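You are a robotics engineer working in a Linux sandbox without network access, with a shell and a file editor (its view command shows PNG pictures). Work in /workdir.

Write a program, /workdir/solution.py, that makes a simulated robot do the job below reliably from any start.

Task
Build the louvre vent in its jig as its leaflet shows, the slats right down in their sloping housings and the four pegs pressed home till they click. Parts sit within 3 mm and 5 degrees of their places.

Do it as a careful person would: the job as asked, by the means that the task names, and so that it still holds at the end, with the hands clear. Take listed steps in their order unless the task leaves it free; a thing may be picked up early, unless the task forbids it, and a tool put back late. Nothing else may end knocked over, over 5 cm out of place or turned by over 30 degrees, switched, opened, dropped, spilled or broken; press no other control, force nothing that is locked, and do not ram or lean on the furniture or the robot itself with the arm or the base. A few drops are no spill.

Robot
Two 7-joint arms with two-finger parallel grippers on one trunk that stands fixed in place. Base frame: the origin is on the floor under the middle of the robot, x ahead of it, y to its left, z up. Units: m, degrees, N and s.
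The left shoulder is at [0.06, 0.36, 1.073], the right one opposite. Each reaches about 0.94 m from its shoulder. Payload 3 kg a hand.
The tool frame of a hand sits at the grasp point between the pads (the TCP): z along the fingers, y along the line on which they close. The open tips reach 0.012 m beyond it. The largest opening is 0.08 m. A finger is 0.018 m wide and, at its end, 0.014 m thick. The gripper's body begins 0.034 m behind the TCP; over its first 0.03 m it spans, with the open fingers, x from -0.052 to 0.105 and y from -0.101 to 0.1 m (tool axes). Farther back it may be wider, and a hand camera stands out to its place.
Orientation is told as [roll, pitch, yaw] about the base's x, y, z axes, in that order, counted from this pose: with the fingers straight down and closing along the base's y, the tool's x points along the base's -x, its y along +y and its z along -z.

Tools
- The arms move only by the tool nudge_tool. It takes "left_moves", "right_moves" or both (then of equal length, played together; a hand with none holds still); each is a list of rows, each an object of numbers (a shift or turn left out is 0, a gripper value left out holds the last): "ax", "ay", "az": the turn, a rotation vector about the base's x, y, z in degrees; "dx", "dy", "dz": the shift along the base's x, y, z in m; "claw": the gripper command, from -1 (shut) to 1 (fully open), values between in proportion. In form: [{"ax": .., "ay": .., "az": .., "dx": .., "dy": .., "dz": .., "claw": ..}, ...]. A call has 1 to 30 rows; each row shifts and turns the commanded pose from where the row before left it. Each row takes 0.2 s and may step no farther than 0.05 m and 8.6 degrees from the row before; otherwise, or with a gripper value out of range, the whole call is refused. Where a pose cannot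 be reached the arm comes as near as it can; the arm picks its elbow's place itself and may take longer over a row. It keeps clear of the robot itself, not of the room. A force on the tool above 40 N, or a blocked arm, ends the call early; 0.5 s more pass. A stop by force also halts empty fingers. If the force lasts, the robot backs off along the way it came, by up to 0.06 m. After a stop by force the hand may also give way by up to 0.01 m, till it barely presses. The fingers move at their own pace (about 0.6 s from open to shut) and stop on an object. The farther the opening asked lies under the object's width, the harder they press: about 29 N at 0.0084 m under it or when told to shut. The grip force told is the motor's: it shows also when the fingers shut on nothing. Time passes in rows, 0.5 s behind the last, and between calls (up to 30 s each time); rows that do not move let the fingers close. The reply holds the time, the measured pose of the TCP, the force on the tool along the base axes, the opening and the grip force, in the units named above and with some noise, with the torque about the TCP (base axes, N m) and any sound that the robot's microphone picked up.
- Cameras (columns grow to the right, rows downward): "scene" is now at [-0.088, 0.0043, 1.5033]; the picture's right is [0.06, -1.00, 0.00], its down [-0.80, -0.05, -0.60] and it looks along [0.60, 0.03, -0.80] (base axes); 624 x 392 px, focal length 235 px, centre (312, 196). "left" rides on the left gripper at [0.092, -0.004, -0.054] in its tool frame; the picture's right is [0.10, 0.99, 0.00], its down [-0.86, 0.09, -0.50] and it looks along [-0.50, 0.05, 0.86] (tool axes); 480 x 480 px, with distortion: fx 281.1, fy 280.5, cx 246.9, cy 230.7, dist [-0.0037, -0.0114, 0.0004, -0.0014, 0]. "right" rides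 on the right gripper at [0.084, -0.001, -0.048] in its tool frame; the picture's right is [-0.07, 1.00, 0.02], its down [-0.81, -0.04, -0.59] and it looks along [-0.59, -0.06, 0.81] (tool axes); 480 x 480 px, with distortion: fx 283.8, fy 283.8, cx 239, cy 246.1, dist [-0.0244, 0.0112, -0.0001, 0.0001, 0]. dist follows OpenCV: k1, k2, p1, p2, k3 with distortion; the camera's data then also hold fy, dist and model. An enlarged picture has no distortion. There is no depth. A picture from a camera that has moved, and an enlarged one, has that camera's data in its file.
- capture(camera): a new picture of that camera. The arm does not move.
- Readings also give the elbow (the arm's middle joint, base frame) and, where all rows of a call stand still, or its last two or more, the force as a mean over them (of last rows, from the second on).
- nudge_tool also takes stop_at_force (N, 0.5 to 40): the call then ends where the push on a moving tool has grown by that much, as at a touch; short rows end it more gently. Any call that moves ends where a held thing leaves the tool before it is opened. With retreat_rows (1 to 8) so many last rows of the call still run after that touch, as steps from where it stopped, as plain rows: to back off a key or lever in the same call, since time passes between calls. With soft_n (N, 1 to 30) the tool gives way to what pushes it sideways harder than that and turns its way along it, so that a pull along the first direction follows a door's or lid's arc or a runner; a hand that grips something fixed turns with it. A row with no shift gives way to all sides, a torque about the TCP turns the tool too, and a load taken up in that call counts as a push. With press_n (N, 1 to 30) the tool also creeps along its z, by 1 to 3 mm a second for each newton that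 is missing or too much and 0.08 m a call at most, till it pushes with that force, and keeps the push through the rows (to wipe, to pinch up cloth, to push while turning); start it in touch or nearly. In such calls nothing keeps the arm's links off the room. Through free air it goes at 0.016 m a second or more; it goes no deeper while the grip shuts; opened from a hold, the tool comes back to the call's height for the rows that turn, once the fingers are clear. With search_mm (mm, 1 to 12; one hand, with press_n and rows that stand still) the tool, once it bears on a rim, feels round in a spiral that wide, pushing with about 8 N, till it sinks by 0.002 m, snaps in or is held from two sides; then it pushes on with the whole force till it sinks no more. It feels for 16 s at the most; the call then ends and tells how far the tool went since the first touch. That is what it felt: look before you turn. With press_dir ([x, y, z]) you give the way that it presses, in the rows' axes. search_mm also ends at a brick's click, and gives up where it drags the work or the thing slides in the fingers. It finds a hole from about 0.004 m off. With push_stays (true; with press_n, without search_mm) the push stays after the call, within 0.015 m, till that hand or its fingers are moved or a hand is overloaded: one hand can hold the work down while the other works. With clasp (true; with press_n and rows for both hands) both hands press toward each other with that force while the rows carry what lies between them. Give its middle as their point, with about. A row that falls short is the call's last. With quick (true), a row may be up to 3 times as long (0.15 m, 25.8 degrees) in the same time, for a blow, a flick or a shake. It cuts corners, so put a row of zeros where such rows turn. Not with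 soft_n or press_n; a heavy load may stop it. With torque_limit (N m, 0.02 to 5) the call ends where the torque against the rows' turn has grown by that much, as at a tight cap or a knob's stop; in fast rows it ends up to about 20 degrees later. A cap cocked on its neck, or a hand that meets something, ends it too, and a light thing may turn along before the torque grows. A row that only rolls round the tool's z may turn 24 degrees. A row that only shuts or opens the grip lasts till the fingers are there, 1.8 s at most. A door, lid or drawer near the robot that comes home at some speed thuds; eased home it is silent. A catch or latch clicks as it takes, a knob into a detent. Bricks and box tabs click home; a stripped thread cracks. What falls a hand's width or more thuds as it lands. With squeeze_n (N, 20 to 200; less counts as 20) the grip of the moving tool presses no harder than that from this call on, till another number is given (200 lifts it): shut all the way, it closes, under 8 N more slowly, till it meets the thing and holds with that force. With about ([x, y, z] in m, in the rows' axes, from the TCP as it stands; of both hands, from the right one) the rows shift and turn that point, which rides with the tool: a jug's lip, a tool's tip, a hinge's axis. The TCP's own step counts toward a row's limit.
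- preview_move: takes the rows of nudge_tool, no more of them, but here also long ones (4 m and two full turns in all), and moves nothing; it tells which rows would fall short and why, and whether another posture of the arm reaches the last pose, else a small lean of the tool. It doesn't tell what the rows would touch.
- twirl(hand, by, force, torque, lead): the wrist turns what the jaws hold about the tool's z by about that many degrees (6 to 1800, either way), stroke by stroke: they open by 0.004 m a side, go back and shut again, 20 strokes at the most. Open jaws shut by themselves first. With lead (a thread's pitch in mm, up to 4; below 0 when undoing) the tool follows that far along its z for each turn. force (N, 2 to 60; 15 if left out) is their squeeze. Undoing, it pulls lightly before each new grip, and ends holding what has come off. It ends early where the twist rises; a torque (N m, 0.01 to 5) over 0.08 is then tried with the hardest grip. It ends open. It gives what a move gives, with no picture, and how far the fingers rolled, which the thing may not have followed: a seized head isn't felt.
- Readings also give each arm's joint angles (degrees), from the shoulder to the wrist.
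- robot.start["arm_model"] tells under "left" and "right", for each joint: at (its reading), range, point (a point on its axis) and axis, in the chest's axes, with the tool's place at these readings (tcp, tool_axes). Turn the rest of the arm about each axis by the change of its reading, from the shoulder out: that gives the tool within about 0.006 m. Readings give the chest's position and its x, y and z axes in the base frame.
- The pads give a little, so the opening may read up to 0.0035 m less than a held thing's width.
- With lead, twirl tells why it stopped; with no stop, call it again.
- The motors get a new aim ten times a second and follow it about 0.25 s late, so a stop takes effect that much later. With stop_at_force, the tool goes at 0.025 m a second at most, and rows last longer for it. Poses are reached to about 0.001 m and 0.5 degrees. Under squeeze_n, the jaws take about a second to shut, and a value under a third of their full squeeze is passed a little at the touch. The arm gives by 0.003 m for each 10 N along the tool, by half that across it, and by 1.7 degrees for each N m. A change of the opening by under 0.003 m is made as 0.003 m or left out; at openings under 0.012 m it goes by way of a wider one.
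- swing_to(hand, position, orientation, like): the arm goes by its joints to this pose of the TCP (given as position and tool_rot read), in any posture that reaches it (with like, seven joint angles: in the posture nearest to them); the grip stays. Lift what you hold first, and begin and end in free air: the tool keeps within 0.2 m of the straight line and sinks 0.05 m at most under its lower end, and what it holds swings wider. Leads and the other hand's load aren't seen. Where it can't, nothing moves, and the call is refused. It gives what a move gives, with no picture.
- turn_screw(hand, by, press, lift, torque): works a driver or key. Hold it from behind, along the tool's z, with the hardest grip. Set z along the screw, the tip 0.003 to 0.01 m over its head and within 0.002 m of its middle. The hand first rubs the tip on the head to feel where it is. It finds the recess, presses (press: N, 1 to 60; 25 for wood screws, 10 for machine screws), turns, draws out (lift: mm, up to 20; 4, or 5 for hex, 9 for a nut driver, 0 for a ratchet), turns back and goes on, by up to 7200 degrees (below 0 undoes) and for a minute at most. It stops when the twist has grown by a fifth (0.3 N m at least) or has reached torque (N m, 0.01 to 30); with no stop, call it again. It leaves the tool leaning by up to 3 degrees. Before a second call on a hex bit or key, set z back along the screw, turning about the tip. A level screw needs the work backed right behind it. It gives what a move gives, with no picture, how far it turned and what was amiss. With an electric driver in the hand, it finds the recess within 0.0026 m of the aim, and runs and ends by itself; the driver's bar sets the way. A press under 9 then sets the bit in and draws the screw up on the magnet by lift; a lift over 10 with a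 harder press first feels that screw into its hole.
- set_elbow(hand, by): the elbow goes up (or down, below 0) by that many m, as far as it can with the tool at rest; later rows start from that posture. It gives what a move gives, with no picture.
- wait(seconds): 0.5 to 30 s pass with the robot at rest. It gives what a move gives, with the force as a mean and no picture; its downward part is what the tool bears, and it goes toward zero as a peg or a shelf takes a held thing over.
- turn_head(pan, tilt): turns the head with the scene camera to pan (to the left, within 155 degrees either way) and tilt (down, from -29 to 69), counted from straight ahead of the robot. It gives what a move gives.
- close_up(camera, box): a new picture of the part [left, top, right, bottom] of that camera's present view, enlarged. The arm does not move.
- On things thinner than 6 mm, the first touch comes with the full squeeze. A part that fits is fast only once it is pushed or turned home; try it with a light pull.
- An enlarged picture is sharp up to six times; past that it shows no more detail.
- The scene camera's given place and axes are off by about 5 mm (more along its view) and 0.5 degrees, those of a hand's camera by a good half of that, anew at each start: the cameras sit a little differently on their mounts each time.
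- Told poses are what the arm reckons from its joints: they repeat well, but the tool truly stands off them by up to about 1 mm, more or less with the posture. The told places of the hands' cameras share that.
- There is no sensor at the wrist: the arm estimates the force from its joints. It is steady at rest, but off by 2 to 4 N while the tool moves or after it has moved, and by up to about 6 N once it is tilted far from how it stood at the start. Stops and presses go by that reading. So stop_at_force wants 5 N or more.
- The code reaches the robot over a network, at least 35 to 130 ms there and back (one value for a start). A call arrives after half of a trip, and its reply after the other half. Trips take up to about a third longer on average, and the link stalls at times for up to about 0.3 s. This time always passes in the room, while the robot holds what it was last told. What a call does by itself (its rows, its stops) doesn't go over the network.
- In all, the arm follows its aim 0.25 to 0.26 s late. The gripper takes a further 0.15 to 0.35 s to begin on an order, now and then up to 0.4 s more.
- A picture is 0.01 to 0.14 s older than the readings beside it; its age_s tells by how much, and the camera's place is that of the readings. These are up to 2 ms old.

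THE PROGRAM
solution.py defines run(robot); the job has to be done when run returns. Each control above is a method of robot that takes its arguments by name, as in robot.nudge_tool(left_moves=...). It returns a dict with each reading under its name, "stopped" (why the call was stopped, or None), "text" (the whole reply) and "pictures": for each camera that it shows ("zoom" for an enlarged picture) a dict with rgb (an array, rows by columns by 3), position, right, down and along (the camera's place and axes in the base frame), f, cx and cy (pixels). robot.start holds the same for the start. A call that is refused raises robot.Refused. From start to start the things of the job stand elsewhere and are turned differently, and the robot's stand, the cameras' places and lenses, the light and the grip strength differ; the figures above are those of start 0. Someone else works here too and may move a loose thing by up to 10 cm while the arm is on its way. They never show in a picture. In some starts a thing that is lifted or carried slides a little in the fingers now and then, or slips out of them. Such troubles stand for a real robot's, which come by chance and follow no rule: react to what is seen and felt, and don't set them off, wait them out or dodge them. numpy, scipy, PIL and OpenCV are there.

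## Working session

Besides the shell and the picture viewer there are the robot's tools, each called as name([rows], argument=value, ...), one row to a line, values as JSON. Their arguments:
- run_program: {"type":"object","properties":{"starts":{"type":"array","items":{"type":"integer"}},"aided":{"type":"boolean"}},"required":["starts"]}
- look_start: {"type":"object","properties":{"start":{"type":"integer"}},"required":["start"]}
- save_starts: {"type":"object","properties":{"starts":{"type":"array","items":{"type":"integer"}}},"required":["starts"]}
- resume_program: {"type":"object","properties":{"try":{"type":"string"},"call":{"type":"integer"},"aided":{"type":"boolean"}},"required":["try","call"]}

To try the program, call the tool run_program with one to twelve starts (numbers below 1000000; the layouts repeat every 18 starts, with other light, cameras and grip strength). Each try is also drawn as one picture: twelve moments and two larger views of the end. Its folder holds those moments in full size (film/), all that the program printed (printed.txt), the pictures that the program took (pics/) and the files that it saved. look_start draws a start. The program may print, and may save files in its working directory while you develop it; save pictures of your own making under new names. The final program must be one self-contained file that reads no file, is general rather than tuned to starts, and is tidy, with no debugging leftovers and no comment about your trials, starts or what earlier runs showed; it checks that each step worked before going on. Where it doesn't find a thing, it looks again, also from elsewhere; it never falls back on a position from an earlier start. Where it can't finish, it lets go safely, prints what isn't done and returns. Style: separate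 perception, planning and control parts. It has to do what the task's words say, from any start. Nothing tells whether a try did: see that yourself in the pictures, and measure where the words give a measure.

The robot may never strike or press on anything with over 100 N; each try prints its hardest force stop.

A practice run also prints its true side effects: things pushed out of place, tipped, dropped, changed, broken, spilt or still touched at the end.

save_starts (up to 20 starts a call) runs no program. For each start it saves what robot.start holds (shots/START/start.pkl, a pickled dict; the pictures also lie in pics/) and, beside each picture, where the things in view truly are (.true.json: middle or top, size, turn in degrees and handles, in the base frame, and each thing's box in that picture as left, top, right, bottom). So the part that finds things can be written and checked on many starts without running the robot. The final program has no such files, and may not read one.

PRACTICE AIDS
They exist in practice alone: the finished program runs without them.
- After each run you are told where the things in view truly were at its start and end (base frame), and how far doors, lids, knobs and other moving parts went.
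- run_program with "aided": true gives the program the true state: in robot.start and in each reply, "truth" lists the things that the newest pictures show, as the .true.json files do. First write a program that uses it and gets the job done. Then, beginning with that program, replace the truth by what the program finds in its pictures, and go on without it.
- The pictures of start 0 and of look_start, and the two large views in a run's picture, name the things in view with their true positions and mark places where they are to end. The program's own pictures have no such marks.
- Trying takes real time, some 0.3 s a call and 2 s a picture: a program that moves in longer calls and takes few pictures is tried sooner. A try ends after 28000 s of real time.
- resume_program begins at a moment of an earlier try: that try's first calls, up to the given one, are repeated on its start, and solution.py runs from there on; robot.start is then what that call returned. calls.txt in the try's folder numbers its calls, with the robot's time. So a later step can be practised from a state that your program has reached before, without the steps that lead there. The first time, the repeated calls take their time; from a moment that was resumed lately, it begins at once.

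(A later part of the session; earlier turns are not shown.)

```bash
cd /workdir; cat dev/src/a_geometry.py dev/src/b_shapes.py
```

```text
"""Builds the louvre vent in its jig: two stiles, four slats, two rails, four pegs.

The file has five parts: geometry (shapes of the things), perception (finding them in pictures),
planning (grips, postures and free paths), control (moving the arms) and the job itself.
Poses are 4 x 4 matrices in the base frame, in m; shapes are drawn in mm and scaled to the kit at hand.
"""
import itertools
from collections import Counter
from dataclasses import dataclass
from functools import cached_property

import cv2
import numpy as np
from scipy.spatial.transform import Rotation

# ======================================================================================================
# Geometry
# ======================================================================================================

MM = 0.001
X, Y, Z = np.eye(3)


def frame(rotation=None, origin=(0, 0, 0)):
    pose = np.eye(4)
    if rotation is not None:
        pose[:3, :3] = rotation
    pose[:3, 3] = origin
    return pose


def shift(vector):
    return frame(None, vector)


def turn(axis, degrees):
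    return frame(cv2.Rodrigues(np.asarray(axis, float) * np.radians(degrees))[0])


def twist(values):
    """The pose for three shifts and a rotation vector."""
    return frame(cv2.Rodrigues(np.array(values[3:6], float))[0], values[:3])


def planar(values):
    """Poses for rows of x, y and a turn about z in radians."""
    poses = np.tile(np.eye(4), (len(values), 1, 1))
    poses[:, :3, :3], poses[:, :2, 3] = about_z(values[:, 2]), values[:, :2]
    return poses


def shifted(pose, vectors):
    poses = np.tile(pose, (len(vectors), 1, 1))
    poses[:, :3, 3] += vectors
    return poses


def spin(angles, first, second):
    """Rotation matrices that turn axis `first` toward axis `second`."""
    matrices = np.zeros(np.shape(angles) + (3, 3))
    matrices[..., 3 - first - second, 3 - first - second] = 1
    matrices[..., first, first] = matrices[..., second, second] = np.cos(angles)
    matrices[..., second, first] = np.sin(angles)
    matrices[..., first, second] = -np.sin(angles)
    return matrices


def about_z(angles):
    return spin(angles, 0, 1)


def about_y(angles):
    return spin(angles, 2, 0)


def inverse(pose):
    return np.linalg.inv(pose)


def apply(pose, points):
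    return np.asarray(points) @ pose[:3, :3].T + pose[:3, 3]


def unit(vectors):
    return vectors / (np.linalg.norm(vectors, axis=-1, keepdims=True) + 1e-12)


def dot(a, b):
    return (a * b).sum(-1)


def rotation_between(a, b):
    """The rotation vector, in base axes, that turns pose a like pose b."""
    return Rotation.from_matrix(b[:3, :3] @ a[:3, :3].T).as_rotvec()


def distance(a, b):
    return float(np.linalg.norm(a[:3, 3] - b[:3, 3]))


def angle(a, b):
    return float(np.degrees(np.linalg.norm(rotation_between(a, b))))


def heading(vector):
    return float(np.degrees(np.arctan2(vector[1], vector[0])))


class Boxes:
    """A set of oriented boxes."""

    def __init__(self, poses=(), halves=()):
        self.poses = np.reshape(poses, (-1, 4, 4))
        self.halves = np.reshape(halves, (-1, 3))

    @classmethod
    def spanning(cls, *corner_pairs, scale=1.0):
        pairs = np.array(corner_pairs, float) * scale
        return cls([shift(middle) for middle in pairs.mean(1)], np.abs(pairs[:, 1] - pairs[:, 0]) / 2)

    def __add__(self, other):
        return Boxes(np.concatenate([self.poses, other.poses]), np.concatenate([self.halves, other.halves]))

    def moved(self, pose):
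        return Boxes(pose @ self.poses, self.halves)

    def __getitem__(self, chosen):
        return Boxes(self.poses[chosen], self.halves[chosen])

    def near(self, point, reach):
        local = ((point - self.poses[:, :3, 3])[:, :, None] * self.poses[:, :3, :3]).sum(1)
        return self[np.linalg.norm(np.maximum(np.abs(local) - self.halves, 0), axis=1) < reach]

    def grown(self, margin):
        return Boxes(self.poses, self.halves + margin)

    def corners(self):
        local = self.halves[:, None] * np.array(list(itertools.product((-1, 1), repeat=3)))
        return local @ self.poses[:, :3, :3].transpose(0, 2, 1) + self.poses[:, None, :3, 3]

    def distance_to(self, points):
        """Signed distance from each point to the nearest box."""
        flat = np.reshape(points, (-1, 3))
        over = np.abs((flat[None] - self.poses[:, None, :3, 3]) @ self.poses[:, :3, :3]) - self.halves[:, None]
        signed = np.linalg.norm(np.maximum(over, 0), axis=2) + np.minimum(over.max(2), 0)
        return signed.min(0, initial=1.0).reshape(np.shape(points)[:-1])

    def hide(self, points, eye):
        """Which of the points lie behind a box, seen from the eye."""
        start = (points[None] - self.poses[:, None, :3, 3]) @ self.poses[:, :3, :3]
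        ray = (eye - points)[None] @ self.poses[:, :3, :3] + 1e-12
        low, high = (-self.halves[:, None] - start) / ray, (self.halves[:, None] - start) / ray
        enter, leave = np.minimum(low, high).max(2), np.maximum(low, high).min(2)
        return ((enter < leave) & (leave > 0) & (enter < 1)).any(0)

    def gaps(self, poses, others, far=0.03):
        """For each pose of these boxes, the gap to the nearest of the others (by separating axes)."""
        placed = np.reshape(poses, (-1, 1, 4, 4)) @ self.poses
        result = np.full(len(placed), far)
        centres = placed[..., :3, 3].reshape(-1, 3)
        radii = np.tile(np.linalg.norm(self.halves, axis=1), len(placed))
        for other, half in zip(others.poses, others.halves):
            local = (centres - other[:3, 3]) @ other[:3, :3]
            near = np.flatnonzero(np.linalg.norm(np.maximum(np.abs(local) - half, 0), axis=1) < radii + far)
            if not len(near):
                continue
            which, box = np.divmod(near, len(self.poses))
            own = placed[which, box, :3, :3].transpose(0, 2, 1) @ other[:3, :3]
            offset, size = local[near], self.halves[box]
            gap = np.maximum((np.abs(offset) - half - (np.abs(own) * size[..., None]).sum(1)).max(1),
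                             (np.abs(dot(own, offset[:, None])) - size - np.abs(own) @ half).max(1))
            close = gap < far
            axes = np.cross(own[close][:, :, None], np.eye(3)).reshape(-1, 9, 3)
            axes = unit(axes + 1e-9)
            reach = dot(np.abs(axes @ own[close].transpose(0, 2, 1)), size[close][:, None]) + np.abs(axes) @ half
            across = (np.abs(dot(axes, offset[close][:, None])) - reach).max(1)
            np.minimum.at(result, which[close], np.maximum(gap[close], across))
        return result

RIDGE, NOOK, CURVE = (1, 2), (2, 2), (1, 1)    # an edge shows when so many of its two faces do, from .. to
SLOPE = 40.0                                   # of the housings, in degrees from upright
HOUSING_PITCH = 33.0
STILE_X, RAIL_Y, BOARD = 69.0, 89.0, 12.0      # the seats in the jig, and the thickness of its board
RACK = 5.0                                     # how high the slats stand in their rack
BLOCK_HOLES = (-60, -20, 20, 60)
TIP = 0.012                                    # from the TCP to the fingertips
BENCH_TOP = Boxes.spanning(((-0.32, -0.237, -0.05), (0.9, 0.34, 0)))                   # in the jig's frame
BENCH_BACK = Boxes.spanning(((-0.32, 0.32, 0), (0.9, 0.36, 0.29)), ((-0.305, 0.305, 0), (-0.253, 0.335, 0.59)),
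                            ((0.39, 0.11, 0), (0.9, 0.33, 0.29)))                      # board, post, next leaflet
TRUNK = Boxes.spanning(((-0.3, -0.5, 0.6), (0.18, 0.5, 0.745)), ((-0.3, -0.12, 0.7), (-0.02, 0.12, 1.62)))


class Shape:
    """One kind of thing: points on its edges, boxes that fill it, and the ways it rests on the bench."""

    def __init__(self, name, scale, solid, period=180):
        self.name, self.unit, self.period = name, scale * MM, period
        self.solid = Boxes.spanning(*solid, scale=self.unit)
        self.core = self.solid.grown(-0.5 * MM)
        self.half = np.ptp(self.solid.corners().reshape(-1, 3), axis=0) / 2
        self.points, self.directions = np.zeros((2, 0, 3))
        self.normals, self.kinds = np.zeros((0, 2, 3)), np.zeros((0, 2))
        self.rests = [shift(-Z * self.solid.corners()[..., 2].min())]
        self.odd_rests = []

    def add(self, points, direction, normals, kind=RIDGE):
        count = len(points)
        self.points = np.vstack([self.points, np.multiply(points, self.unit)])
        self.directions = np.vstack([self.directions, np.tile(unit(direction), (count, 1))])
        self.normals = np.vstack([self.normals, np.tile(normals, (count, 1, 1))])
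        self.kinds = np.vstack([self.kinds, np.tile(kind, (count, 1))])

    def line(self, start, end, normals, kind=RIDGE, least=1):
        span = np.subtract(end, start)
        count = max(int(np.linalg.norm(span) ** 0.62), least)
        self.add(start + np.outer((np.arange(count) + 0.7) / (count + 0.4), span), span, normals, kind)

    def hole(self, centre, radius, normal=Z):
        for degrees in range(0, 360, 36):
            outward, along = turn(Z, degrees)[:3, :2].T
            self.add([centre + radius * outward], along, (normal, normal))

    def prism(self, outline, across, half_length, least=1):
        """Edges of an outline, given anticlockwise as (across, up), drawn out to both sides."""
        corners = np.array([across * a + Z * up for a, up in outline])
        axis = np.cross(across, Z)
        sides = np.roll(corners, -1, 0) - corners
        normals = unit(np.cross(sides, axis))
        for i, corner in enumerate(corners):
            kind = RIDGE if sides[i] @ normals[i - 1] < 0 else NOOK
            self.line(corner - axis * half_length, corner + axis * half_length, (normals[i - 1], normals[i]), kind)
            for end in (axis, -axis):
                start = corner + end * half_length
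                self.line(start, start + sides[i], (normals[i], end), RIDGE, least)

    def lathe(self, outline, facets=20):
        """The silhouette of an outline, given upward as (radius, height), turned about z."""
        corners = np.array([X * radius + Z * up for radius, up in outline])
        normals = np.vstack([-Z, unit(np.cross(np.diff(corners, axis=0), -Y)), Z])
        for degrees in np.arange(facets) * 360 / facets:
            before, here, after = (turn(Z, degrees + k * 180 / facets) for k in (-1, 0, 1))
            for i, corner in enumerate(apply(here, corners)):
                if np.cross(normals[i], normals[i + 1]) @ Y < -0.5:
                    self.add([corner], here[:3, 1], apply(here, normals[i:i + 2]), CURVE)
                if i and abs(normals[i, 2]) < 0.5:
                    self.line(apply(here, corners[i - 1]), corner,
                              (apply(before, normals[i]), apply(after, normals[i])), CURVE, 4)

    def cut(self, boxes):
        """Drops the edge points that lie inside the boxes."""
        keep = boxes.distance_to(self.points) > 0
        for name in ('points', 'directions', 'normals', 'kinds'):
            setattr(self, name, getattr(self, name)[keep])

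    def may_tip(self, axis, angles=(90, -90, 180)):
        for degrees in angles:
            tipped = turn(axis, degrees)
            self.odd_rests.append(shift(Z * (np.abs(tipped[2, :3]) @ self.half)) @ tipped)

    def facing(self, eyes, chosen=slice(None)):
        """For eyes given in the shape's frame: which of the chosen edge points can show."""
        points, normals, kinds = self.points[chosen], self.normals[chosen], self.kinds[chosen]
        grazing = 0.08 * (kinds[:, 1] - 1) * np.linalg.norm(eyes, axis=-1, keepdims=True)
        faces = sum((eyes @ normals[:, i].T - dot(points, normals[:, i]) > grazing).astype(np.int8) for i in (0, 1))
        return (faces >= kinds[:, 0]) & (faces <= kinds[:, 1])


def jig_shape(scale):
    """The jig, with its origin on the bench; its y points to the leaflet."""
    fences = [(side * across, *size) for side in (1, -1) for across, *size in
              ((X, 80.5, 94.5, 60, 10), (X, 43.5, 57.5, 60, 5), (Y, 100.5, 112.5, 80, 10))]
    solid = [((-95.8, -113.8, 0), (95.8, 113.8, BOARD))]
    for across, near, far, half, height in fences:
        along = np.cross(across, Z) * half
        solid += [(across * (near + inset) - along, across * (far - inset) + along + Z * (BOARD + height - drop))
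                  for inset, drop in ((0, 3), (2, 0))]
    shape = Shape('jig', scale, solid)
    shape.prism([(-95.8, 0), (95.8, 0), (95.8, BOARD), (-95.8, BOARD)], X, 113.8)
    for across, near, far, half, height in fences:
        top = BOARD + height
        shape.prism([(near, BOARD), (far, BOARD), (far, top - 3), (far - 2, top), (near + 2, top), (near, top - 3)],
                    across, half)
    for y in (-45, 45):
        shape.hole(Y * y + Z * BOARD, 3.3)
    return shape


def stile_shape(name, scale, inward):
    """A stile along y, with its housings open toward x = inward."""
    shape = Shape(name, scale, [((-11, -100, -20), (11, 100, 0)), ((-11, -77.5, -20), (11, 77.5, 20))], 360)
    shape.prism([(-100, -20), (100, -20), (100, 0), (77.5, 0), (77.5, 20), (-77.5, 20), (-77.5, 0), (-100, 0)], Y, 11)
    across, up = turn(X, SLOPE)[:3, 1:3].T
    face, half_mouth = X * inward, Y * 4.5 / across[1]
    for k in range(4):
        mouth = face * 11 + Y * (k * HOUSING_PITCH - 63.8) + Z * 20
        floor = mouth - up * 40.75
        shape.cut(Boxes.spanning((mouth - half_mouth - X - Z, mouth + half_mouth + X + Z), scale=shape.unit))
        shape.line(mouth - face * 12 - half_mouth, mouth - face * 12 + half_mouth, (Z, Z))
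        shape.line(floor - across * 4.5, floor + across * 4.5, (face, face))
        for side in (1, -1):
            lip = mouth + side * half_mouth
            shape.line(lip, lip - face * 12, (Z, Z))
            shape.line(lip, floor + side * across * 4.5, (face, face))
    for end in (1, -1):
        shape.hole(Y * end * RAIL_Y, 4.25)
        shape.hole(Y * end * RAIL_Y - Z * 20, 4.25, -Z)
    shape.may_tip(Y)
    return shape


def rail_shape(scale):
    shape = Shape('rail', scale, [((-80, -11, 0), (80, 11, 20)), ((-57.5, -11, -20), (57.5, 11, 20))])
    shape.prism([(-57.5, -20), (57.5, -20), (57.5, 0), (80, 0), (80, 20), (-80, 20), (-80, 0), (-57.5, 0)], X, 11)
    for end in (1, -1):
        shape.hole(X * end * STILE_X + Z * 20, 4.3)
        shape.hole(X * end * STILE_X, 4.3, -Z)
    shape.may_tip(X)
    return shape


def slat_shape(scale):
    shape = Shape('slat', scale, [((-69, -4, -18.5), (69, 4, 18.5))])
    shape.prism([(-3.92, -18.4), (3.92, -18.4), (3.92, 18.4), (-3.92, 18.4)], Y, 68.9, least=7)
    shape.rests.insert(0, shift(Z * RACK * shape.unit) @ shape.rests[0])
    shape.may_tip(X, (90,))
    return shape


def peg_shape(scale):
    """A peg along z, head up."""
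    shape = Shape('peg', scale, [((-7, -7, 11), (7, 7, 25)), ((-4, -4, -25), (4, 4, 11))], 360)
    shape.lathe([(2.4, -25), (4, -20), (4, 11), (7, 11), (7, 23), (5.5, 25)])
    core = Boxes.spanning(((-4.8, -4.8, 11.3), (4.8, 4.8, 23)), ((-2.7, -2.7, -20), (2.7, 2.7, 12)), scale=shape.unit)
    shape.core = core + core.moved(turn(Z, 30)) + core.moved(turn(Z, 60))
    shape.rests = [shift(Z * 5.9 * shape.unit) @ turn(Y, 84.5)]
    shape.may_tip(X, (180,))
    return shape


def block_shape(scale):
    """The block with four holes that pegs can stand in."""
    shape = Shape('block', scale, [((-75, -13, -19), (75, 13, 19))])
    shape.prism([(-13, -19), (13, -19), (13, 19), (-13, 19)], Y, 75)
    for x in BLOCK_HOLES:
        shape.hole(X * x + Z * 19, 4.6)
    return shape


def leaflet_shape(half_length):
    """The leaflet leaning on its stand, with its origin in the middle of its foot."""
    shape = Shape('leaflet', 1.0, [((-half_length, 0, 0), (half_length, 20, 320))])
    lean = turn(X, -30)
    shape.solid, shape.core = shape.solid.grown(2.5 * MM).moved(lean), shape.core.moved(lean)
    face = (-lean[:3, 1], -lean[:3, 1])
    for end in (X, -X):
        shape.line(end * 110, end * half_length, face)
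        shape.line(end * half_length, end * half_length + lean[:3, 2] * 200, face)
    return shape


def joined_shape(members):
    """One shape from pairs of a shape and its pose."""
    whole = Shape('assembly', 1.0, [(-Z, Z)])
    whole.core = sum((shape.core.moved(pose) for shape, pose in members), Boxes())
    whole.points = np.vstack([apply(pose, shape.points) for shape, pose in members])
    whole.directions = np.vstack([shape.directions @ pose[:3, :3].T for shape, pose in members])
    whole.normals = np.vstack([shape.normals @ pose[:3, :3].T for shape, pose in members])
    whole.kinds = np.vstack([shape.kinds for shape, _ in members])
    return whole


def hand_boxes(opening, camera):
    """The gripper with its camera, in the tool frame."""
    half = opening / MM / 2
    spans = [((-48, -48, -170), (48, 48, -100)), ((30, -18, -110), (105, 18, -62)), ((-52, -30, -100), (0, 30, -45)),
             ((-32, -101, -100), (32, 101, -41)), ((-22, -92, -41), (22, 92, -34))]
    for side in (1, -1):
        spans += [((-width, side * half, back), (width, side * (half + thickness), front))
                  for width, thickness, back, front in ((9, 14.5, -6, TIP / MM), (9, 19, -12, -6), (11, 27, -36, -12))]
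    return Boxes.spanning(*spans, scale=MM) + Boxes.spanning(((-22, -22, -30), (22, 22, 4)), scale=MM).moved(camera)
```

```bash
cd /workdir; cat dev/src/c_perception.py dev/src/c_scene.py
```

```text
# ======================================================================================================
# Perception
# ======================================================================================================

class View:
    """An undistorted picture with its camera; `mount` corrects the place that was told for the camera."""

    BINS = 8

    def __init__(self, picture, mount=np.eye(4)):
        axes = Rotation.from_matrix(np.transpose([picture['right'], picture['down'], picture['along']]))
        self.told = frame(axes.as_matrix(), picture['position'])
        self.pose = self.told @ mount
        self.f, self.centre = picture['f'], np.array([picture['cx'], picture['cy']]) - 0.5
        self.image = cv2.GaussianBlur(np.asarray(picture['rgb'], np.float32), (0, 0), 0.7)
        self.size = np.array(self.image.shape[1::-1])

    @classmethod
    def joined(cls, pictures, mount):
        """One view from enlarged tiles of a camera at rest."""
        first = pictures[0]
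        height, width = first['rgb'].shape[:2]
        centres = np.array([(p['cx'], p['cy']) for p in pictures])
        cx, cy = centres.max(0)
        size = np.ceil(np.ptp(centres, axis=0)).astype(int) + (width, height)
        canvas = np.zeros((size[1], size[0], 3), np.uint8)
        for tile in pictures:
            move = np.array([[1, 0, cx - tile['cx']], [0, 1, cy - tile['cy']]])
            cv2.warpAffine(np.ascontiguousarray(tile['rgb']), move, tuple(size), canvas,
                           cv2.INTER_LINEAR, cv2.BORDER_TRANSPARENT)
        return cls({**first, 'rgb': canvas, 'cx': cx, 'cy': cy}, mount)

    @property
    def eye(self):
        return self.pose[:3, 3]

    def project(self, points):
        local = (points - self.eye) @ self.pose[:3, :3]
        return self.centre + self.f * local[..., :2] / np.maximum(local[..., 2:], 1e-3)

    def contains(self, pixels, border=0):
        return ((pixels >= border) & (pixels <= self.size - 1 - border)).all(-1)

    def sample(self, layer, points):
        """The values of a layer of the picture at points of the room; nan where they are out of view."""
        pixels = self.project(points)
        nearest = np.clip(np.rint(pixels), 0, self.size - 1).astype(int)
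        return np.where(self.contains(pixels), layer[nearest[..., 1], nearest[..., 0]], np.nan)

    def pixel_size(self, point):
        return np.linalg.norm(point - self.eye) / self.f

    @cached_property
    def greenness(self):
        smooth = cv2.GaussianBlur(self.image, (0, 0), 1.0) + 8
        return np.log(smooth[..., 1] / smooth[..., 0])

    @cached_property
    def gradient(self):
        """Strength and direction of the colour gradient."""
        dx, dy = (cv2.Sobel(self.image, cv2.CV_32F, *order, scale=1 / 8) for order in ((1, 0), (0, 1)))
        xx, yy, xy = (np.einsum('ijk,ijk->ij', a, b) for a, b in ((dx, dx), (dy, dy), (dx, dy)))
        return np.sqrt(np.hypot(xx - yy, 2 * xy)), np.arctan2(2 * xy, xx - yy) / 2

    @cached_property
    def grain(self):
        """The gradient that noise and texture alone give."""
        strength = self.gradient[0][::3, ::3]
        return max(0.35, float(np.percentile(strength[strength > 0], 35)))

    @cached_property
    def edge_distance(self):
        """For each direction, the distance in pixels to the nearest edge that runs that way."""
        strength, direction = self.gradient
        level = np.minimum(strength / self.grain, 300) * 100
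        edges = cv2.Canny((level * np.cos(direction)).astype(np.int16), (level * np.sin(direction)).astype(np.int16),
                          350, 650, L2gradient=True) > 0
        rows, columns = np.nonzero(edges)
        running = (direction[rows, columns] / np.pi + 0.5) * self.BINS
        layers = np.ones((self.BINS,) + edges.shape, np.uint8)
        for spill in (-0.3, 0.3):
            layers[np.rint(running + spill).astype(int) % self.BINS, rows, columns] = 0
        return np.stack([cv2.distanceTransform(layer, cv2.DIST_L2, 3) for layer in layers])

    def edges_across(self, pixels, normals, reach):
        """Looks along each normal: the offsets of the gradient's peaks, and how clear they are (0 for no peak)."""
        steps = np.arange(-reach - 1, reach + 1.01, 0.5)
        along = normals[:, ::-1] * (1, -1)
        profile = 0
        for aside in (-1.6, -0.8, 0, 0.8, 1.6):
            grid = ((pixels + along * aside)[:, None] + normals[:, None] * steps[:, None]).astype(np.float32)
            profile = profile + cv2.remap(self.image, grid, None, cv2.INTER_CUBIC, None, cv2.BORDER_REPLICATE) / 5
        slope = np.linalg.norm(profile[:, 2:] - profile[:, :-2], axis=2) / self.grain
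        before, here, after = slope[:, :-2], slope[:, 1:-1], slope[:, 2:]
        offsets = steps[2:-2] + 0.25 * np.clip((before - after) / (before - 2 * here + after - 1e-6), -1, 1)
        return offsets, (here > before) * (here >= after) * np.clip((here - 2) / 4, 0, 1)


@dataclass
class Sighting:
    """A shape fitted to a view: `score` is the share of its edges that were found where they belong."""
    shape: Shape
    pose: np.ndarray
    score: float = 0.0
    shown: np.ndarray = ()


def best_of(sightings):
    return max(sightings, key=lambda seen: seen.score)


def doubt(x, y, z, tilt, spin):
    """How far a pose may be off: three shifts in mm, its tilt and its turn about z in degrees."""
    return np.r_[np.multiply((x, y, z), MM), np.radians((tilt, tilt, spin))]


def shown_edges(view, shape, pose, cover):
    """Indices of the edge points that the view should show, with the boxes of `cover` in the way."""
    eye = apply(inverse(pose), view.eye)
    end_on = np.abs(dot(shape.directions, unit(eye - shape.points))) > 0.96
    shown = np.flatnonzero(shape.facing(eye) & ~end_on & view.contains(view.project(apply(pose, shape.points)), 4))
    shown = shown[~shape.core.hide(shape.points[shown], eye)]
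    return shown[~cover.hide(apply(pose, shape.points[shown]), view.eye)]


def rough_scores(view, shape, chosen, poses, tolerance):
    """For many poses: how near the chosen edge points come to edges of the picture, from 0 to 1."""
    points, directions = shape.points[chosen].T.astype(np.float32), shape.directions[chosen].T.astype(np.float32)
    scores = []
    for batch in np.array_split(inverse(view.pose) @ poses, len(poses) // 1000 + 1):
        axes, origins = batch[:, :3, :3].astype(np.float32), batch[:, :3, 3:].astype(np.float32)
        x, y, depth = (axes @ points + origins).transpose(1, 0, 2)
        dx, dy, dz = (axes @ directions).transpose(1, 0, 2)
        x, y = x / depth, y / depth
        running = np.rint(np.arctan2(dy - y * dz, dx - x * dz) * (View.BINS / np.pi)).astype(int) % View.BINS
        column, row = (np.clip(v * view.f + (view.centre[i] + 0.5), 0, view.size[i] - 1).astype(int)
                       for i, v in enumerate((x, y)))
        near = np.maximum(0, 1 - view.edge_distance[running, row, column] * np.abs(depth) / (view.f * tolerance))
        facing = shape.facing(-(axes * origins).sum(1), chosen)
        scores.append((near * facing).sum(1) / (facing.sum(1) + 2))
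    return np.concatenate(scores)


def thinned(indices, count):
    return indices[np.unique(np.linspace(0, len(indices) - 1, count).astype(int))]


def edge_misfit(view, shape, pose, shown, width):
    """Per edge point: pixels to the picture's edge, weight of that match, and pixels gained per m of its motion."""
    local = apply(inverse(view.pose) @ pose, shape.points[shown])
    directions = shape.directions[shown] @ (pose[:3, :3].T @ view.pose[:3, :3])
    rays = local[:, :2] / local[:, 2:]
    normals = unit(directions[:, :2] - rays * directions[:, 2:])[:, ::-1] * (1, -1)
    offsets, clarity = view.edges_across(rays * view.f + view.centre, normals, np.ceil(width))
    quality = clarity * np.maximum(0, 1 - (offsets / width) ** 2) ** 2
    best = np.arange(len(shown)), quality.argmax(1)
    gain = np.column_stack([normals, -dot(normals, rays)]) * view.f / local[:, 2:]
    return offsets[best], quality[best], gain @ view.pose[:3, :3].T


def motion_gain(gain, points, about):
    """Pixels gained per unit of a twist in the frame `about`."""
    gain = gain @ about[:3, :3]
    return np.hstack([gain, np.cross(apply(inverse(about), points), gain)])


def locate(view, shape, guess, doubts, cover=Boxes(), about=None, tolerance=0.7 * MM):
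    """Fits a shape near a guessed pose. The doubts count in the frame `about` (upright at the guess, if left out)."""
    about = shift(guess[:3, 3]) if about is None else about
    carried = inverse(about) @ guess
    shown = shown_edges(view, shape, guess, cover)
    if len(shown) < 8:
        return Sighting(shape, guess)
    pixel = view.pixel_size(apply(guess, shape.points[shown].mean(0)))
    lever = np.linalg.norm(apply(carried, shape.points[shown])[:, :2], axis=1).mean()
    state, spread = np.zeros(6), 2 * doubts[[0, 1, 5]] * (1, 1, lever)
    while spread.max() > 2 * pixel:
        step = max(spread.max() / 5, pixel)
        grid = np.stack(np.meshgrid(*(np.arange(-n, n + 1) * step for n in np.rint(spread / step))), -1)
        grid = grid.reshape(-1, 3) / (1, 1, lever) + state[[0, 1, 5]]
        scores = rough_scores(view, shape, thinned(shown, 90), about @ planar(grid) @ carried, 1.2 * step + 1.5 * pixel)
        state[[0, 1, 5]] = grid[np.argmax(scores - 0.004 * ((grid / doubts[[0, 1, 5]]) ** 2).sum(1))]
        spread = np.minimum(spread, 1.5 * step)
    for width in (5, 4, 3, 2.2, 1.6, 1.6):
        pose = about @ twist(state) @ carried
        shown = shown_edges(view, shape, pose, cover) if width in (5, 2.2) else shown
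        if len(shown) < 8:
            return Sighting(shape, guess)
        width = max(width, tolerance / pixel)
        misfit, weight, gain = edge_misfit(view, shape, pose, shown, width)
        rows = motion_gain(gain, apply(pose, shape.points[shown]), about @ shift(state[:3])) * doubts
        weighted = rows.T * weight / (0.4 * width) ** 2
        state += doubts * np.linalg.solve(weighted @ rows + np.eye(6), weighted @ misfit - state / doubts)
    return Sighting(shape, about @ twist(state) @ carried, weight.sum() / (len(shown) + 3), shown)


def distinct(poses, scores, count, gap, period):
    """Indices of the best poses that differ from one another."""
    order, chosen = np.argsort(-scores)[:3000], []
    while len(order) and len(chosen) < count:
        best = poses[order[0]]
        chosen.append(order[0])
        alike = (np.einsum('ijk,jk->i', poses[order, :3, :3], best[:3, :3]) - 1) / 2
        order = order[(np.linalg.norm(poses[order, :3, 3] - best[:3, 3], axis=1) > gap)
                      | ((alike if period == 360 else np.abs(alike)) < 0.9)]
    return chosen


def search(view, shape, rest, spots, step, green, count, doubts, cover=Boxes()):
    """Tries a resting shape at spots of the bench, turned every way, where the picture is less green than `green`."""
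    middles, sizes = shape.solid.poses[:, :3, 3], shape.solid.halves
    longest = np.eye(3)[shape.half.argmax()]
    spine = np.vstack([middles + k * longest * sizes for k in (0, -0.8, 0.8, -0.4, 0.4)])
    spots = spots[view.sample(view.greenness, spots + rest[:3, 3]) < green]
    poses = []
    for degrees in np.arange(0, shape.period, np.degrees(1.3 * step / shape.half.max())):
        turned = turn(Z, degrees) @ rest
        wooden = view.sample(view.greenness, spots[:, None] + apply(turned, thinned(spine, 10))) < green
        poses.append(shifted(turned, spots[wooden.mean(1) > 0.75]))
    poses = np.concatenate(poses)
    if not len(poses):
        return []
    edges = np.arange(len(shape.points))
    if (shape.kinds[:, 1] == 2).all():
        edges = thinned(edges[(shape.normals @ rest[2, :3]).max(1) > -0.1], 110)
    scores = rough_scores(view, shape, edges, poses, step + 1.5 * view.pixel_size(spots.mean(0)))
    return [locate(view, shape, poses[i], doubts, cover) for i in distinct(poses, scores, count, 2.2 * step, shape.period)]


def calibrate(views, jig, scale, doubts, mount_doubts):
    """Fits the jig's pose and scale (seven doubts) and the camera's mount to views of one camera.

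    Returns the pose, the scale, the mount and the middling score of the views.
    """
    sigma = np.r_[doubts, mount_doubts, np.tile(doubt(0.35, 0.35, 0.35, 0.05, 0.05), len(views))]
    state, owns = np.zeros(len(sigma)), [slice(13 + 6 * i, 19 + 6 * i) for i in range(len(views))]
    for slack, heights in ((6, range(-20, 21, 5)), (4, (-4, 0, 4)), (2, (0,)), (1, (0,))):
        shape, pose = jig_shape(scale * (1 + state[6])), jig @ twist(state[:6])
        matrix, pull, sightings = np.eye(len(sigma)), -state / sigma, []
        for view, own in zip(views, owns):
            view.pose = view.told @ twist(state[7:13] + state[own])
            spread = doubt(slack * 1.5, slack * 1.5, slack, slack / 12, slack / 5)
            sightings.append(best_of(locate(view, shape, shift(Z * h * MM) @ pose, spread) for h in heights))
        for view, own, seen in zip(views, owns, sightings):
            if seen.score < max(0.35, best_of(sightings).score - 0.17):
                continue
            misfit, weight, gain = edge_misfit(view, shape, seen.pose, seen.shown, 2.0)
            points = apply(pose, shape.points[seen.shown])
            misfit += dot(gain, apply(seen.pose, shape.points[seen.shown]) - points)
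            rows = np.zeros((len(points), len(sigma)))
            rows[:, :6], rows[:, 6] = motion_gain(gain, points, pose), dot(gain, points - pose[:3, 3])
            rows[:, 7:13] = rows[:, own] = -motion_gain(gain, points, view.pose)
            weighted = (rows * sigma).T * weight / 0.7 ** 2
            matrix, pull = matrix + weighted @ (rows * sigma), pull + weighted @ misfit
        state += sigma * np.linalg.solve(matrix, pull)
    return jig @ twist(state[:6]), scale * (1 + state[6]), twist(state[7:13]), np.median([s.score for s in sightings])


@dataclass(eq=False)
class Thing:
    shape: Shape
    pose: np.ndarray

    @property
    def solid(self):
        return self.shape.solid.moved(self.pose)


@dataclass(eq=False)
class Seat:
    """A part's place in the jig's frame. It comes in against `way`, and meets its mates `depth` before the end."""
    name: str
    shape: Shape
    pose: np.ndarray
    way: np.ndarray
    depth: float
    open_side: np.ndarray
    mates: tuple = ()
    thing: Thing = None
    done: bool = False

    def twins(self):
        """The poses of the part that are as good as one another, as turns in its own frame."""
        if self.shape.name == 'peg':
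            return [turn(Z, degrees) for degrees in range(0, 360, 30)]
        return [turn(Z, degrees) for degrees in range(0, 360, self.shape.period)]

    def misfit(self, pose):
        """How far a part at this pose stands out of the seat, and how far beside it: its worst corner, a peg's tip."""
        off = inverse(self.pose) @ pose
        if self.shape.name == 'peg':
            corners = [-Z * self.shape.half]
        else:
            corners = Boxes(np.eye(4), self.shape.half).corners()[0]
            off = min((off @ twin for twin in self.twins()), key=lambda p: angle(p, np.eye(4)))
        moves = (apply(off, corners) - corners) @ self.pose[:3, :3].T
        out = moves @ self.way
        return float(np.abs(out).max()), float(np.linalg.norm(moves - np.outer(out, self.way), axis=1).max())


def vent_seats(scale):
    """The seats, in the leaflet's steps: stiles, slats, rails, pegs."""
    u = scale * MM
    slat, rail, peg = slat_shape(scale), rail_shape(scale), peg_shape(scale)
    slope = turn(X, SLOPE)
    sides, ends = (('left', -1), ('right', 1)), (('back', 1), ('front', -1))

    def at(x, y, z):
        return shift(np.array((x, y, BOARD + z)) * u)

    stiles = [Seat(f'{side} stile', stile_shape(f'{side} stile', scale, -x), at(x * STILE_X, 0, 20), Z, 10 * u, X * x)
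              for side, x in sides]
    slats = [Seat(f'slat {k + 1}', slat, at(0, k * HOUSING_PITCH - 49.5, 23) @ slope, slope[:3, 2], 44 * u,
                  slope[:3, 1], stiles) for k in (3, 2, 1, 0)]
    rails = [Seat(f'{end} rail', rail, at(0, y * RAIL_Y, 20), Z, 20 * u, Y * y, stiles) for end, y in ends]
    pegs = [Seat(f'{end} {side} peg', peg, at(x * STILE_X, y * RAIL_Y, 29), Z, 36 * u, X * 0, [under])
            for (end, y), under in zip(ends, rails) for side, x in sides[::-1]]
    return [stiles, *([seat] for seat in slats), rails, pegs]


class Bench:
    """What is known of the bench: the jig, its seats, the loose parts and whatever else is in the way."""

    SURE, LIKELY, FAINT = 0.8, 0.68, 0.5

    def __init__(self, jig, scale):
        self.fixtures, self.loose, self.clutter, self.mistaken = {}, [], Boxes(), []
        self.set_jig(jig, scale)

    def set_jig(self, pose, scale):
        self.jig, self.scale = Thing(jig_shape(scale), pose), scale
        self.steps = vent_seats(scale)
        self.seats = sum(self.steps, [])

    def placed(self):
        return [seat.thing for seat in self.seats if seat.thing]

    def open_seats(self):
        """What is left to do of the first step that isn't done."""
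        return next(filter(None, ([seat for seat in step if not seat.done] for step in self.steps)), [])

    def things(self, without=()):
        return [t for t in (self.jig, *self.fixtures.values(), *self.loose, *self.placed()) if t not in without]

    def solids(self, without=()):
        return sum((thing.solid for thing in self.things(without)), Boxes())

    def cover(self, without=()):
        return sum((thing.shape.core.moved(thing.pose) for thing in self.things(without)), Boxes())

    def tall(self):
        leaflet = self.fixtures.get('leaflet')
        return BENCH_BACK.moved(self.jig.pose) + TRUNK + (leaflet.solid if leaflet else Boxes())

    def obstacles(self, without=()):
        return self.solids(without) + self.clutter + self.tall()

    def grid(self, step, far=0.38):
        """Points on the bench within the arms' range, in the jig's frame."""
        return np.stack(np.meshgrid(np.arange(-0.32, far, step), np.arange(-0.23, 0.24, step), 0.0), -1)[:, :, 0]

    def missing(self):
        """How many parts of each shape haven't been found."""
        wanted = Counter(seat.shape for seat in self.seats if not seat.thing)
        return wanted - Counter(thing.shape for thing in self.loose)

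    def green_limit(self, view):
        """The greenness that tells the bench's top from wood in this picture."""
        return np.nanpercentile(view.sample(view.greenness, apply(self.jig.pose, self.grid(0.01))), 85) - 0.09

    def find_leaflet(self, view):
        """Fits the leaflet; if it isn't made out, a long one is taken to stand right behind the jig."""
        guess = self.jig.pose @ shift(Y * (self.jig.shape.half[1] + 6 * MM))
        seen = max((locate(view, leaflet_shape(half), guess, doubt(22, 7, 0.5, 0.4, 1.5), about=guess)
                    for half in range(188, 228, 3)), key=lambda s: s.score)
        if seen.score < 0.55:
            seen = Sighting(leaflet_shape(235), guess @ shift(-6 * MM * Y))
        self.fixtures['leaflet'] = Thing(seen.shape, seen.pose)

    def check(self, view, thing, hand=Boxes(), slack=4):
        """Looks for a loose thing where it was."""
        shape, guesses, cover = thing.shape, [thing.pose], self.cover([thing]) + hand
        if len(shape.rests) > 1 and abs(thing.pose[2, 2]) > 0.9:
            guesses = [shift(Z * (self.jig.pose @ rest - thing.pose)[2, 3]) @ thing.pose for rest in shape.rests]
        doubts = doubt(slack, slack, 0.5, 0.3, slack * 0.04 / shape.half.max())
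        usual, *others = (locate(view, shape, guess, doubts, cover) for guess in guesses)
        return best_of([usual] + [seen for seen in others if seen.score > usual.score + 0.03])

    def in_seat(self, seat, view, hand):
        """Looks for a part in its seat, at any depth."""
        home, cover, found = self.jig.pose @ seat.pose, hand + self.cover([seat.thing]), []
        up = shift(Z * seat.shape.half[2])
        for out in np.arange(0, seat.depth, 2 * MM):
            foot, leans = home @ shift(Z * out) @ inverse(up), [np.eye(4)]
            if seat.shape.name == 'peg' and out > 12 * MM:
                leans += [turn(turn(Z, degrees)[:3, 0], 6) for degrees in range(0, 360, 60)]
            found += [locate(view, seat.shape, foot @ lean @ up, doubt(0.6, 0.6, 1, 2, 0.5), cover, foot) for lean in leans]
        return best_of([Sighting(seat.shape, home)]
                       + [seen for seen in found if seat.misfit(inverse(self.jig.pose) @ seen.pose)[1] < 3 * MM])

    def take_in(self, view, hand=Boxes(), tipped=False):
        """Forgets loose parts that are gone from their places, and searches the view for all that are missing."""
        for thing in list(self.loose):
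            seen = self.check(view, thing, hand)
            if seen.score > self.LIKELY:
                thing.pose = seen.pose
            elif seen.score < self.FAINT and len(seen.shown) > 20 and view.pixel_size(thing.pose[:3, 3]) < 1.2 * MM:
                self.loose.remove(thing)
        for seat in self.open_seats():
            if not seat.thing and self.missing()[seat.shape]:
                seen = self.in_seat(seat, view, hand)
                seat.thing = Thing(seen.shape, seen.pose) if seen.score > self.SURE else None
        shapes = list(self.missing()) + ([] if 'block' in self.fixtures else [block_shape(self.scale)])
        for group in ([s for s in shapes if s.name != 'peg'], [s for s in shapes if s.name == 'peg']):
            found = [seen for shape in group for seen in self.candidates(view, shape, hand, tipped)]
            self.accept([seen for seen in found if seen.score > self.SURE])
            again = [self.check(view, Thing(seen.shape, seen.pose), hand, 1) for seen in found
                     if seen.score > 0.5 and self.has_room_for(seen)]
            self.accept([seen for seen in again if seen.score > self.LIKELY])

    def candidates(self, view, shape, hand, tipped):
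        step, count = {'peg': (3 * MM, 24), 'slat': (4 * MM, 20)}.get(shape.name, (5 * MM, 10))
        cover, green = self.cover() + hand, self.green_limit(view)
        spots = apply(self.jig.pose, self.grid(step).reshape(-1, 3))
        spots = spots[view.contains(view.project(spots))]
        spots[self.jig.solid.distance_to(spots + Z * MM) < 0, 2] += BOARD * shape.unit
        found = []
        for rest in shape.rests[:1] + shape.odd_rests * tipped:
            free = spots[view.sample(view.greenness, spots + rest[:3, 3]) < green]
            free = free[~cover.hide(free + rest[:3, 3], view.eye)]
            found += search(view, shape, rest, free, step, green, count, doubt(3, 3, 0.7, 0.3, 3), cover)
        if shape.name == 'peg' and 'block' in self.fixtures:
            holes = [self.fixtures['block'].pose @ shift((X * x + Z * 8) * shape.unit) for x in BLOCK_HOLES]
            found += [locate(view, shape, hole, doubt(1, 1, 1.5, 1, 1), cover) for hole in holes]
        return found

    def has_room_for(self, seen):
        """Whether one more of its kind is wanted, and nothing else is where it was seen."""
        wanted = 'block' not in self.fixtures if seen.shape.name == 'block' else self.missing()[seen.shape]
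        misled = sum(wrong.shape is seen.shape and distance(seen.pose, wrong.pose) < 0.01 for wrong in self.mistaken)
        return wanted and misled < 2 and seen.shape.solid.gaps(seen.pose, self.solids())[0] > -3 * MM

    def accept(self, sightings):
        for seen in sorted(sightings, key=lambda s: -s.score):
            if not self.has_room_for(seen):
                continue
            if seen.shape.name == 'block':
                self.fixtures['block'] = Thing(seen.shape, seen.pose)
            else:
                self.loose.append(Thing(seen.shape, seen.pose))

    def map_clutter(self, view):
        """Boxes round whatever else stands beyond the jig (the slats' rack, other kits), as high as it can be."""
        step = 6 * MM
        cells = self.grid(step, 0.46)
        points, green = apply(self.jig.pose, cells), self.green_limit(view)
        known = self.solids().grown(3 * MM).hide(points.reshape(-1, 3) + Z * MM, view.eye).reshape(cells.shape[:2])
        filled, heights = ~known & (cells[..., 0] > 0.11) & (cells[..., 1] < 0.12), np.zeros(known.shape)
        for low, high in ((0, 0), (0.004, 0.012), (0.012, 0.018), (0.02, 0.04), (0.04, 0.06)):
            filled &= view.sample(view.greenness, points + Z * low) < green
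            filled &= (cells[..., 0] > 0.31) | (high < 0.02)
            heights[filled] = high
        spans = []
        for row, levels in zip(cells.transpose(1, 0, 2), heights.T):
            for height, run in itertools.groupby(zip(levels, row), key=lambda cell: cell[0]):
                run = [cell for _, cell in run]
                if height:
                    spans.append((run[0] - (X + Y) * step / 2, run[-1] + (X + Y) * step / 2 + Z * height))
        self.clutter = Boxes.spanning(*spans).moved(self.jig.pose) if spans else Boxes()

    def anchor(self, view, cover, without=()):
        """Sets a hand camera's view right by the jig and the parts in it. Returns where the arm takes the room to be."""
        home = inverse(self.jig.pose)
        members = [self.jig] + [thing for thing in self.placed() if thing not in without]
        whole = joined_shape([(thing.shape, home @ thing.pose) for thing in members])
        seen = locate(view, whole, self.jig.pose, doubt(1.2, 1.2, 1.0, 0.15, 0.15),
                      cover + self.cover([*members, *without]), about=shift(view.eye))
        if seen.score < 0.35:
            return np.eye(4)
        drift = seen.pose @ home
        view.pose = inverse(drift) @ view.pose
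        return drift

    def play_of(self, seat, view, cover):
        """Measures the seat's mates again, and returns the shift that their play gives the seat."""
        shifts = []
        for mate in seat.mates:
            seen = locate(view, mate.shape, mate.thing.pose, doubt(0.4, 0.4, 0.2, 0.1, 0.2),
                          cover + self.cover([mate.thing]))
            if seen.score > 0.5:
                mate.thing.pose = seen.pose
            shifts.append((mate.thing.pose - self.jig.pose @ mate.pose)[:3, 3])
        return shift(np.mean(shifts, 0) * (1, 1, 0)) if shifts else np.eye(4)


def find_jig(view, height):
    """Likely poses of the jig on a bench of about this height, best first."""
    spots = np.stack(np.meshgrid(np.arange(0.3, 0.9, 0.01), np.arange(-0.6, 0.6, 0.01), height), -1).reshape(-1, 3)
    green = np.nanpercentile(view.sample(view.greenness, spots), 93) - 0.12
    found = [seen for scale in (0.97, 1.03)
             for seen in search(view, jig_shape(scale), np.eye(4), spots, 0.01, green, 5, doubt(6, 6, 0.1, 0.001, 3))]
    poses = np.reshape([seen.pose @ turn(Z, 180 * (seen.pose[0, 0] < 0)) for seen in found], (-1, 4, 4))
    return poses[distinct(poses, np.array([seen.score for seen in found]), 3, 0.03, 180)]
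```

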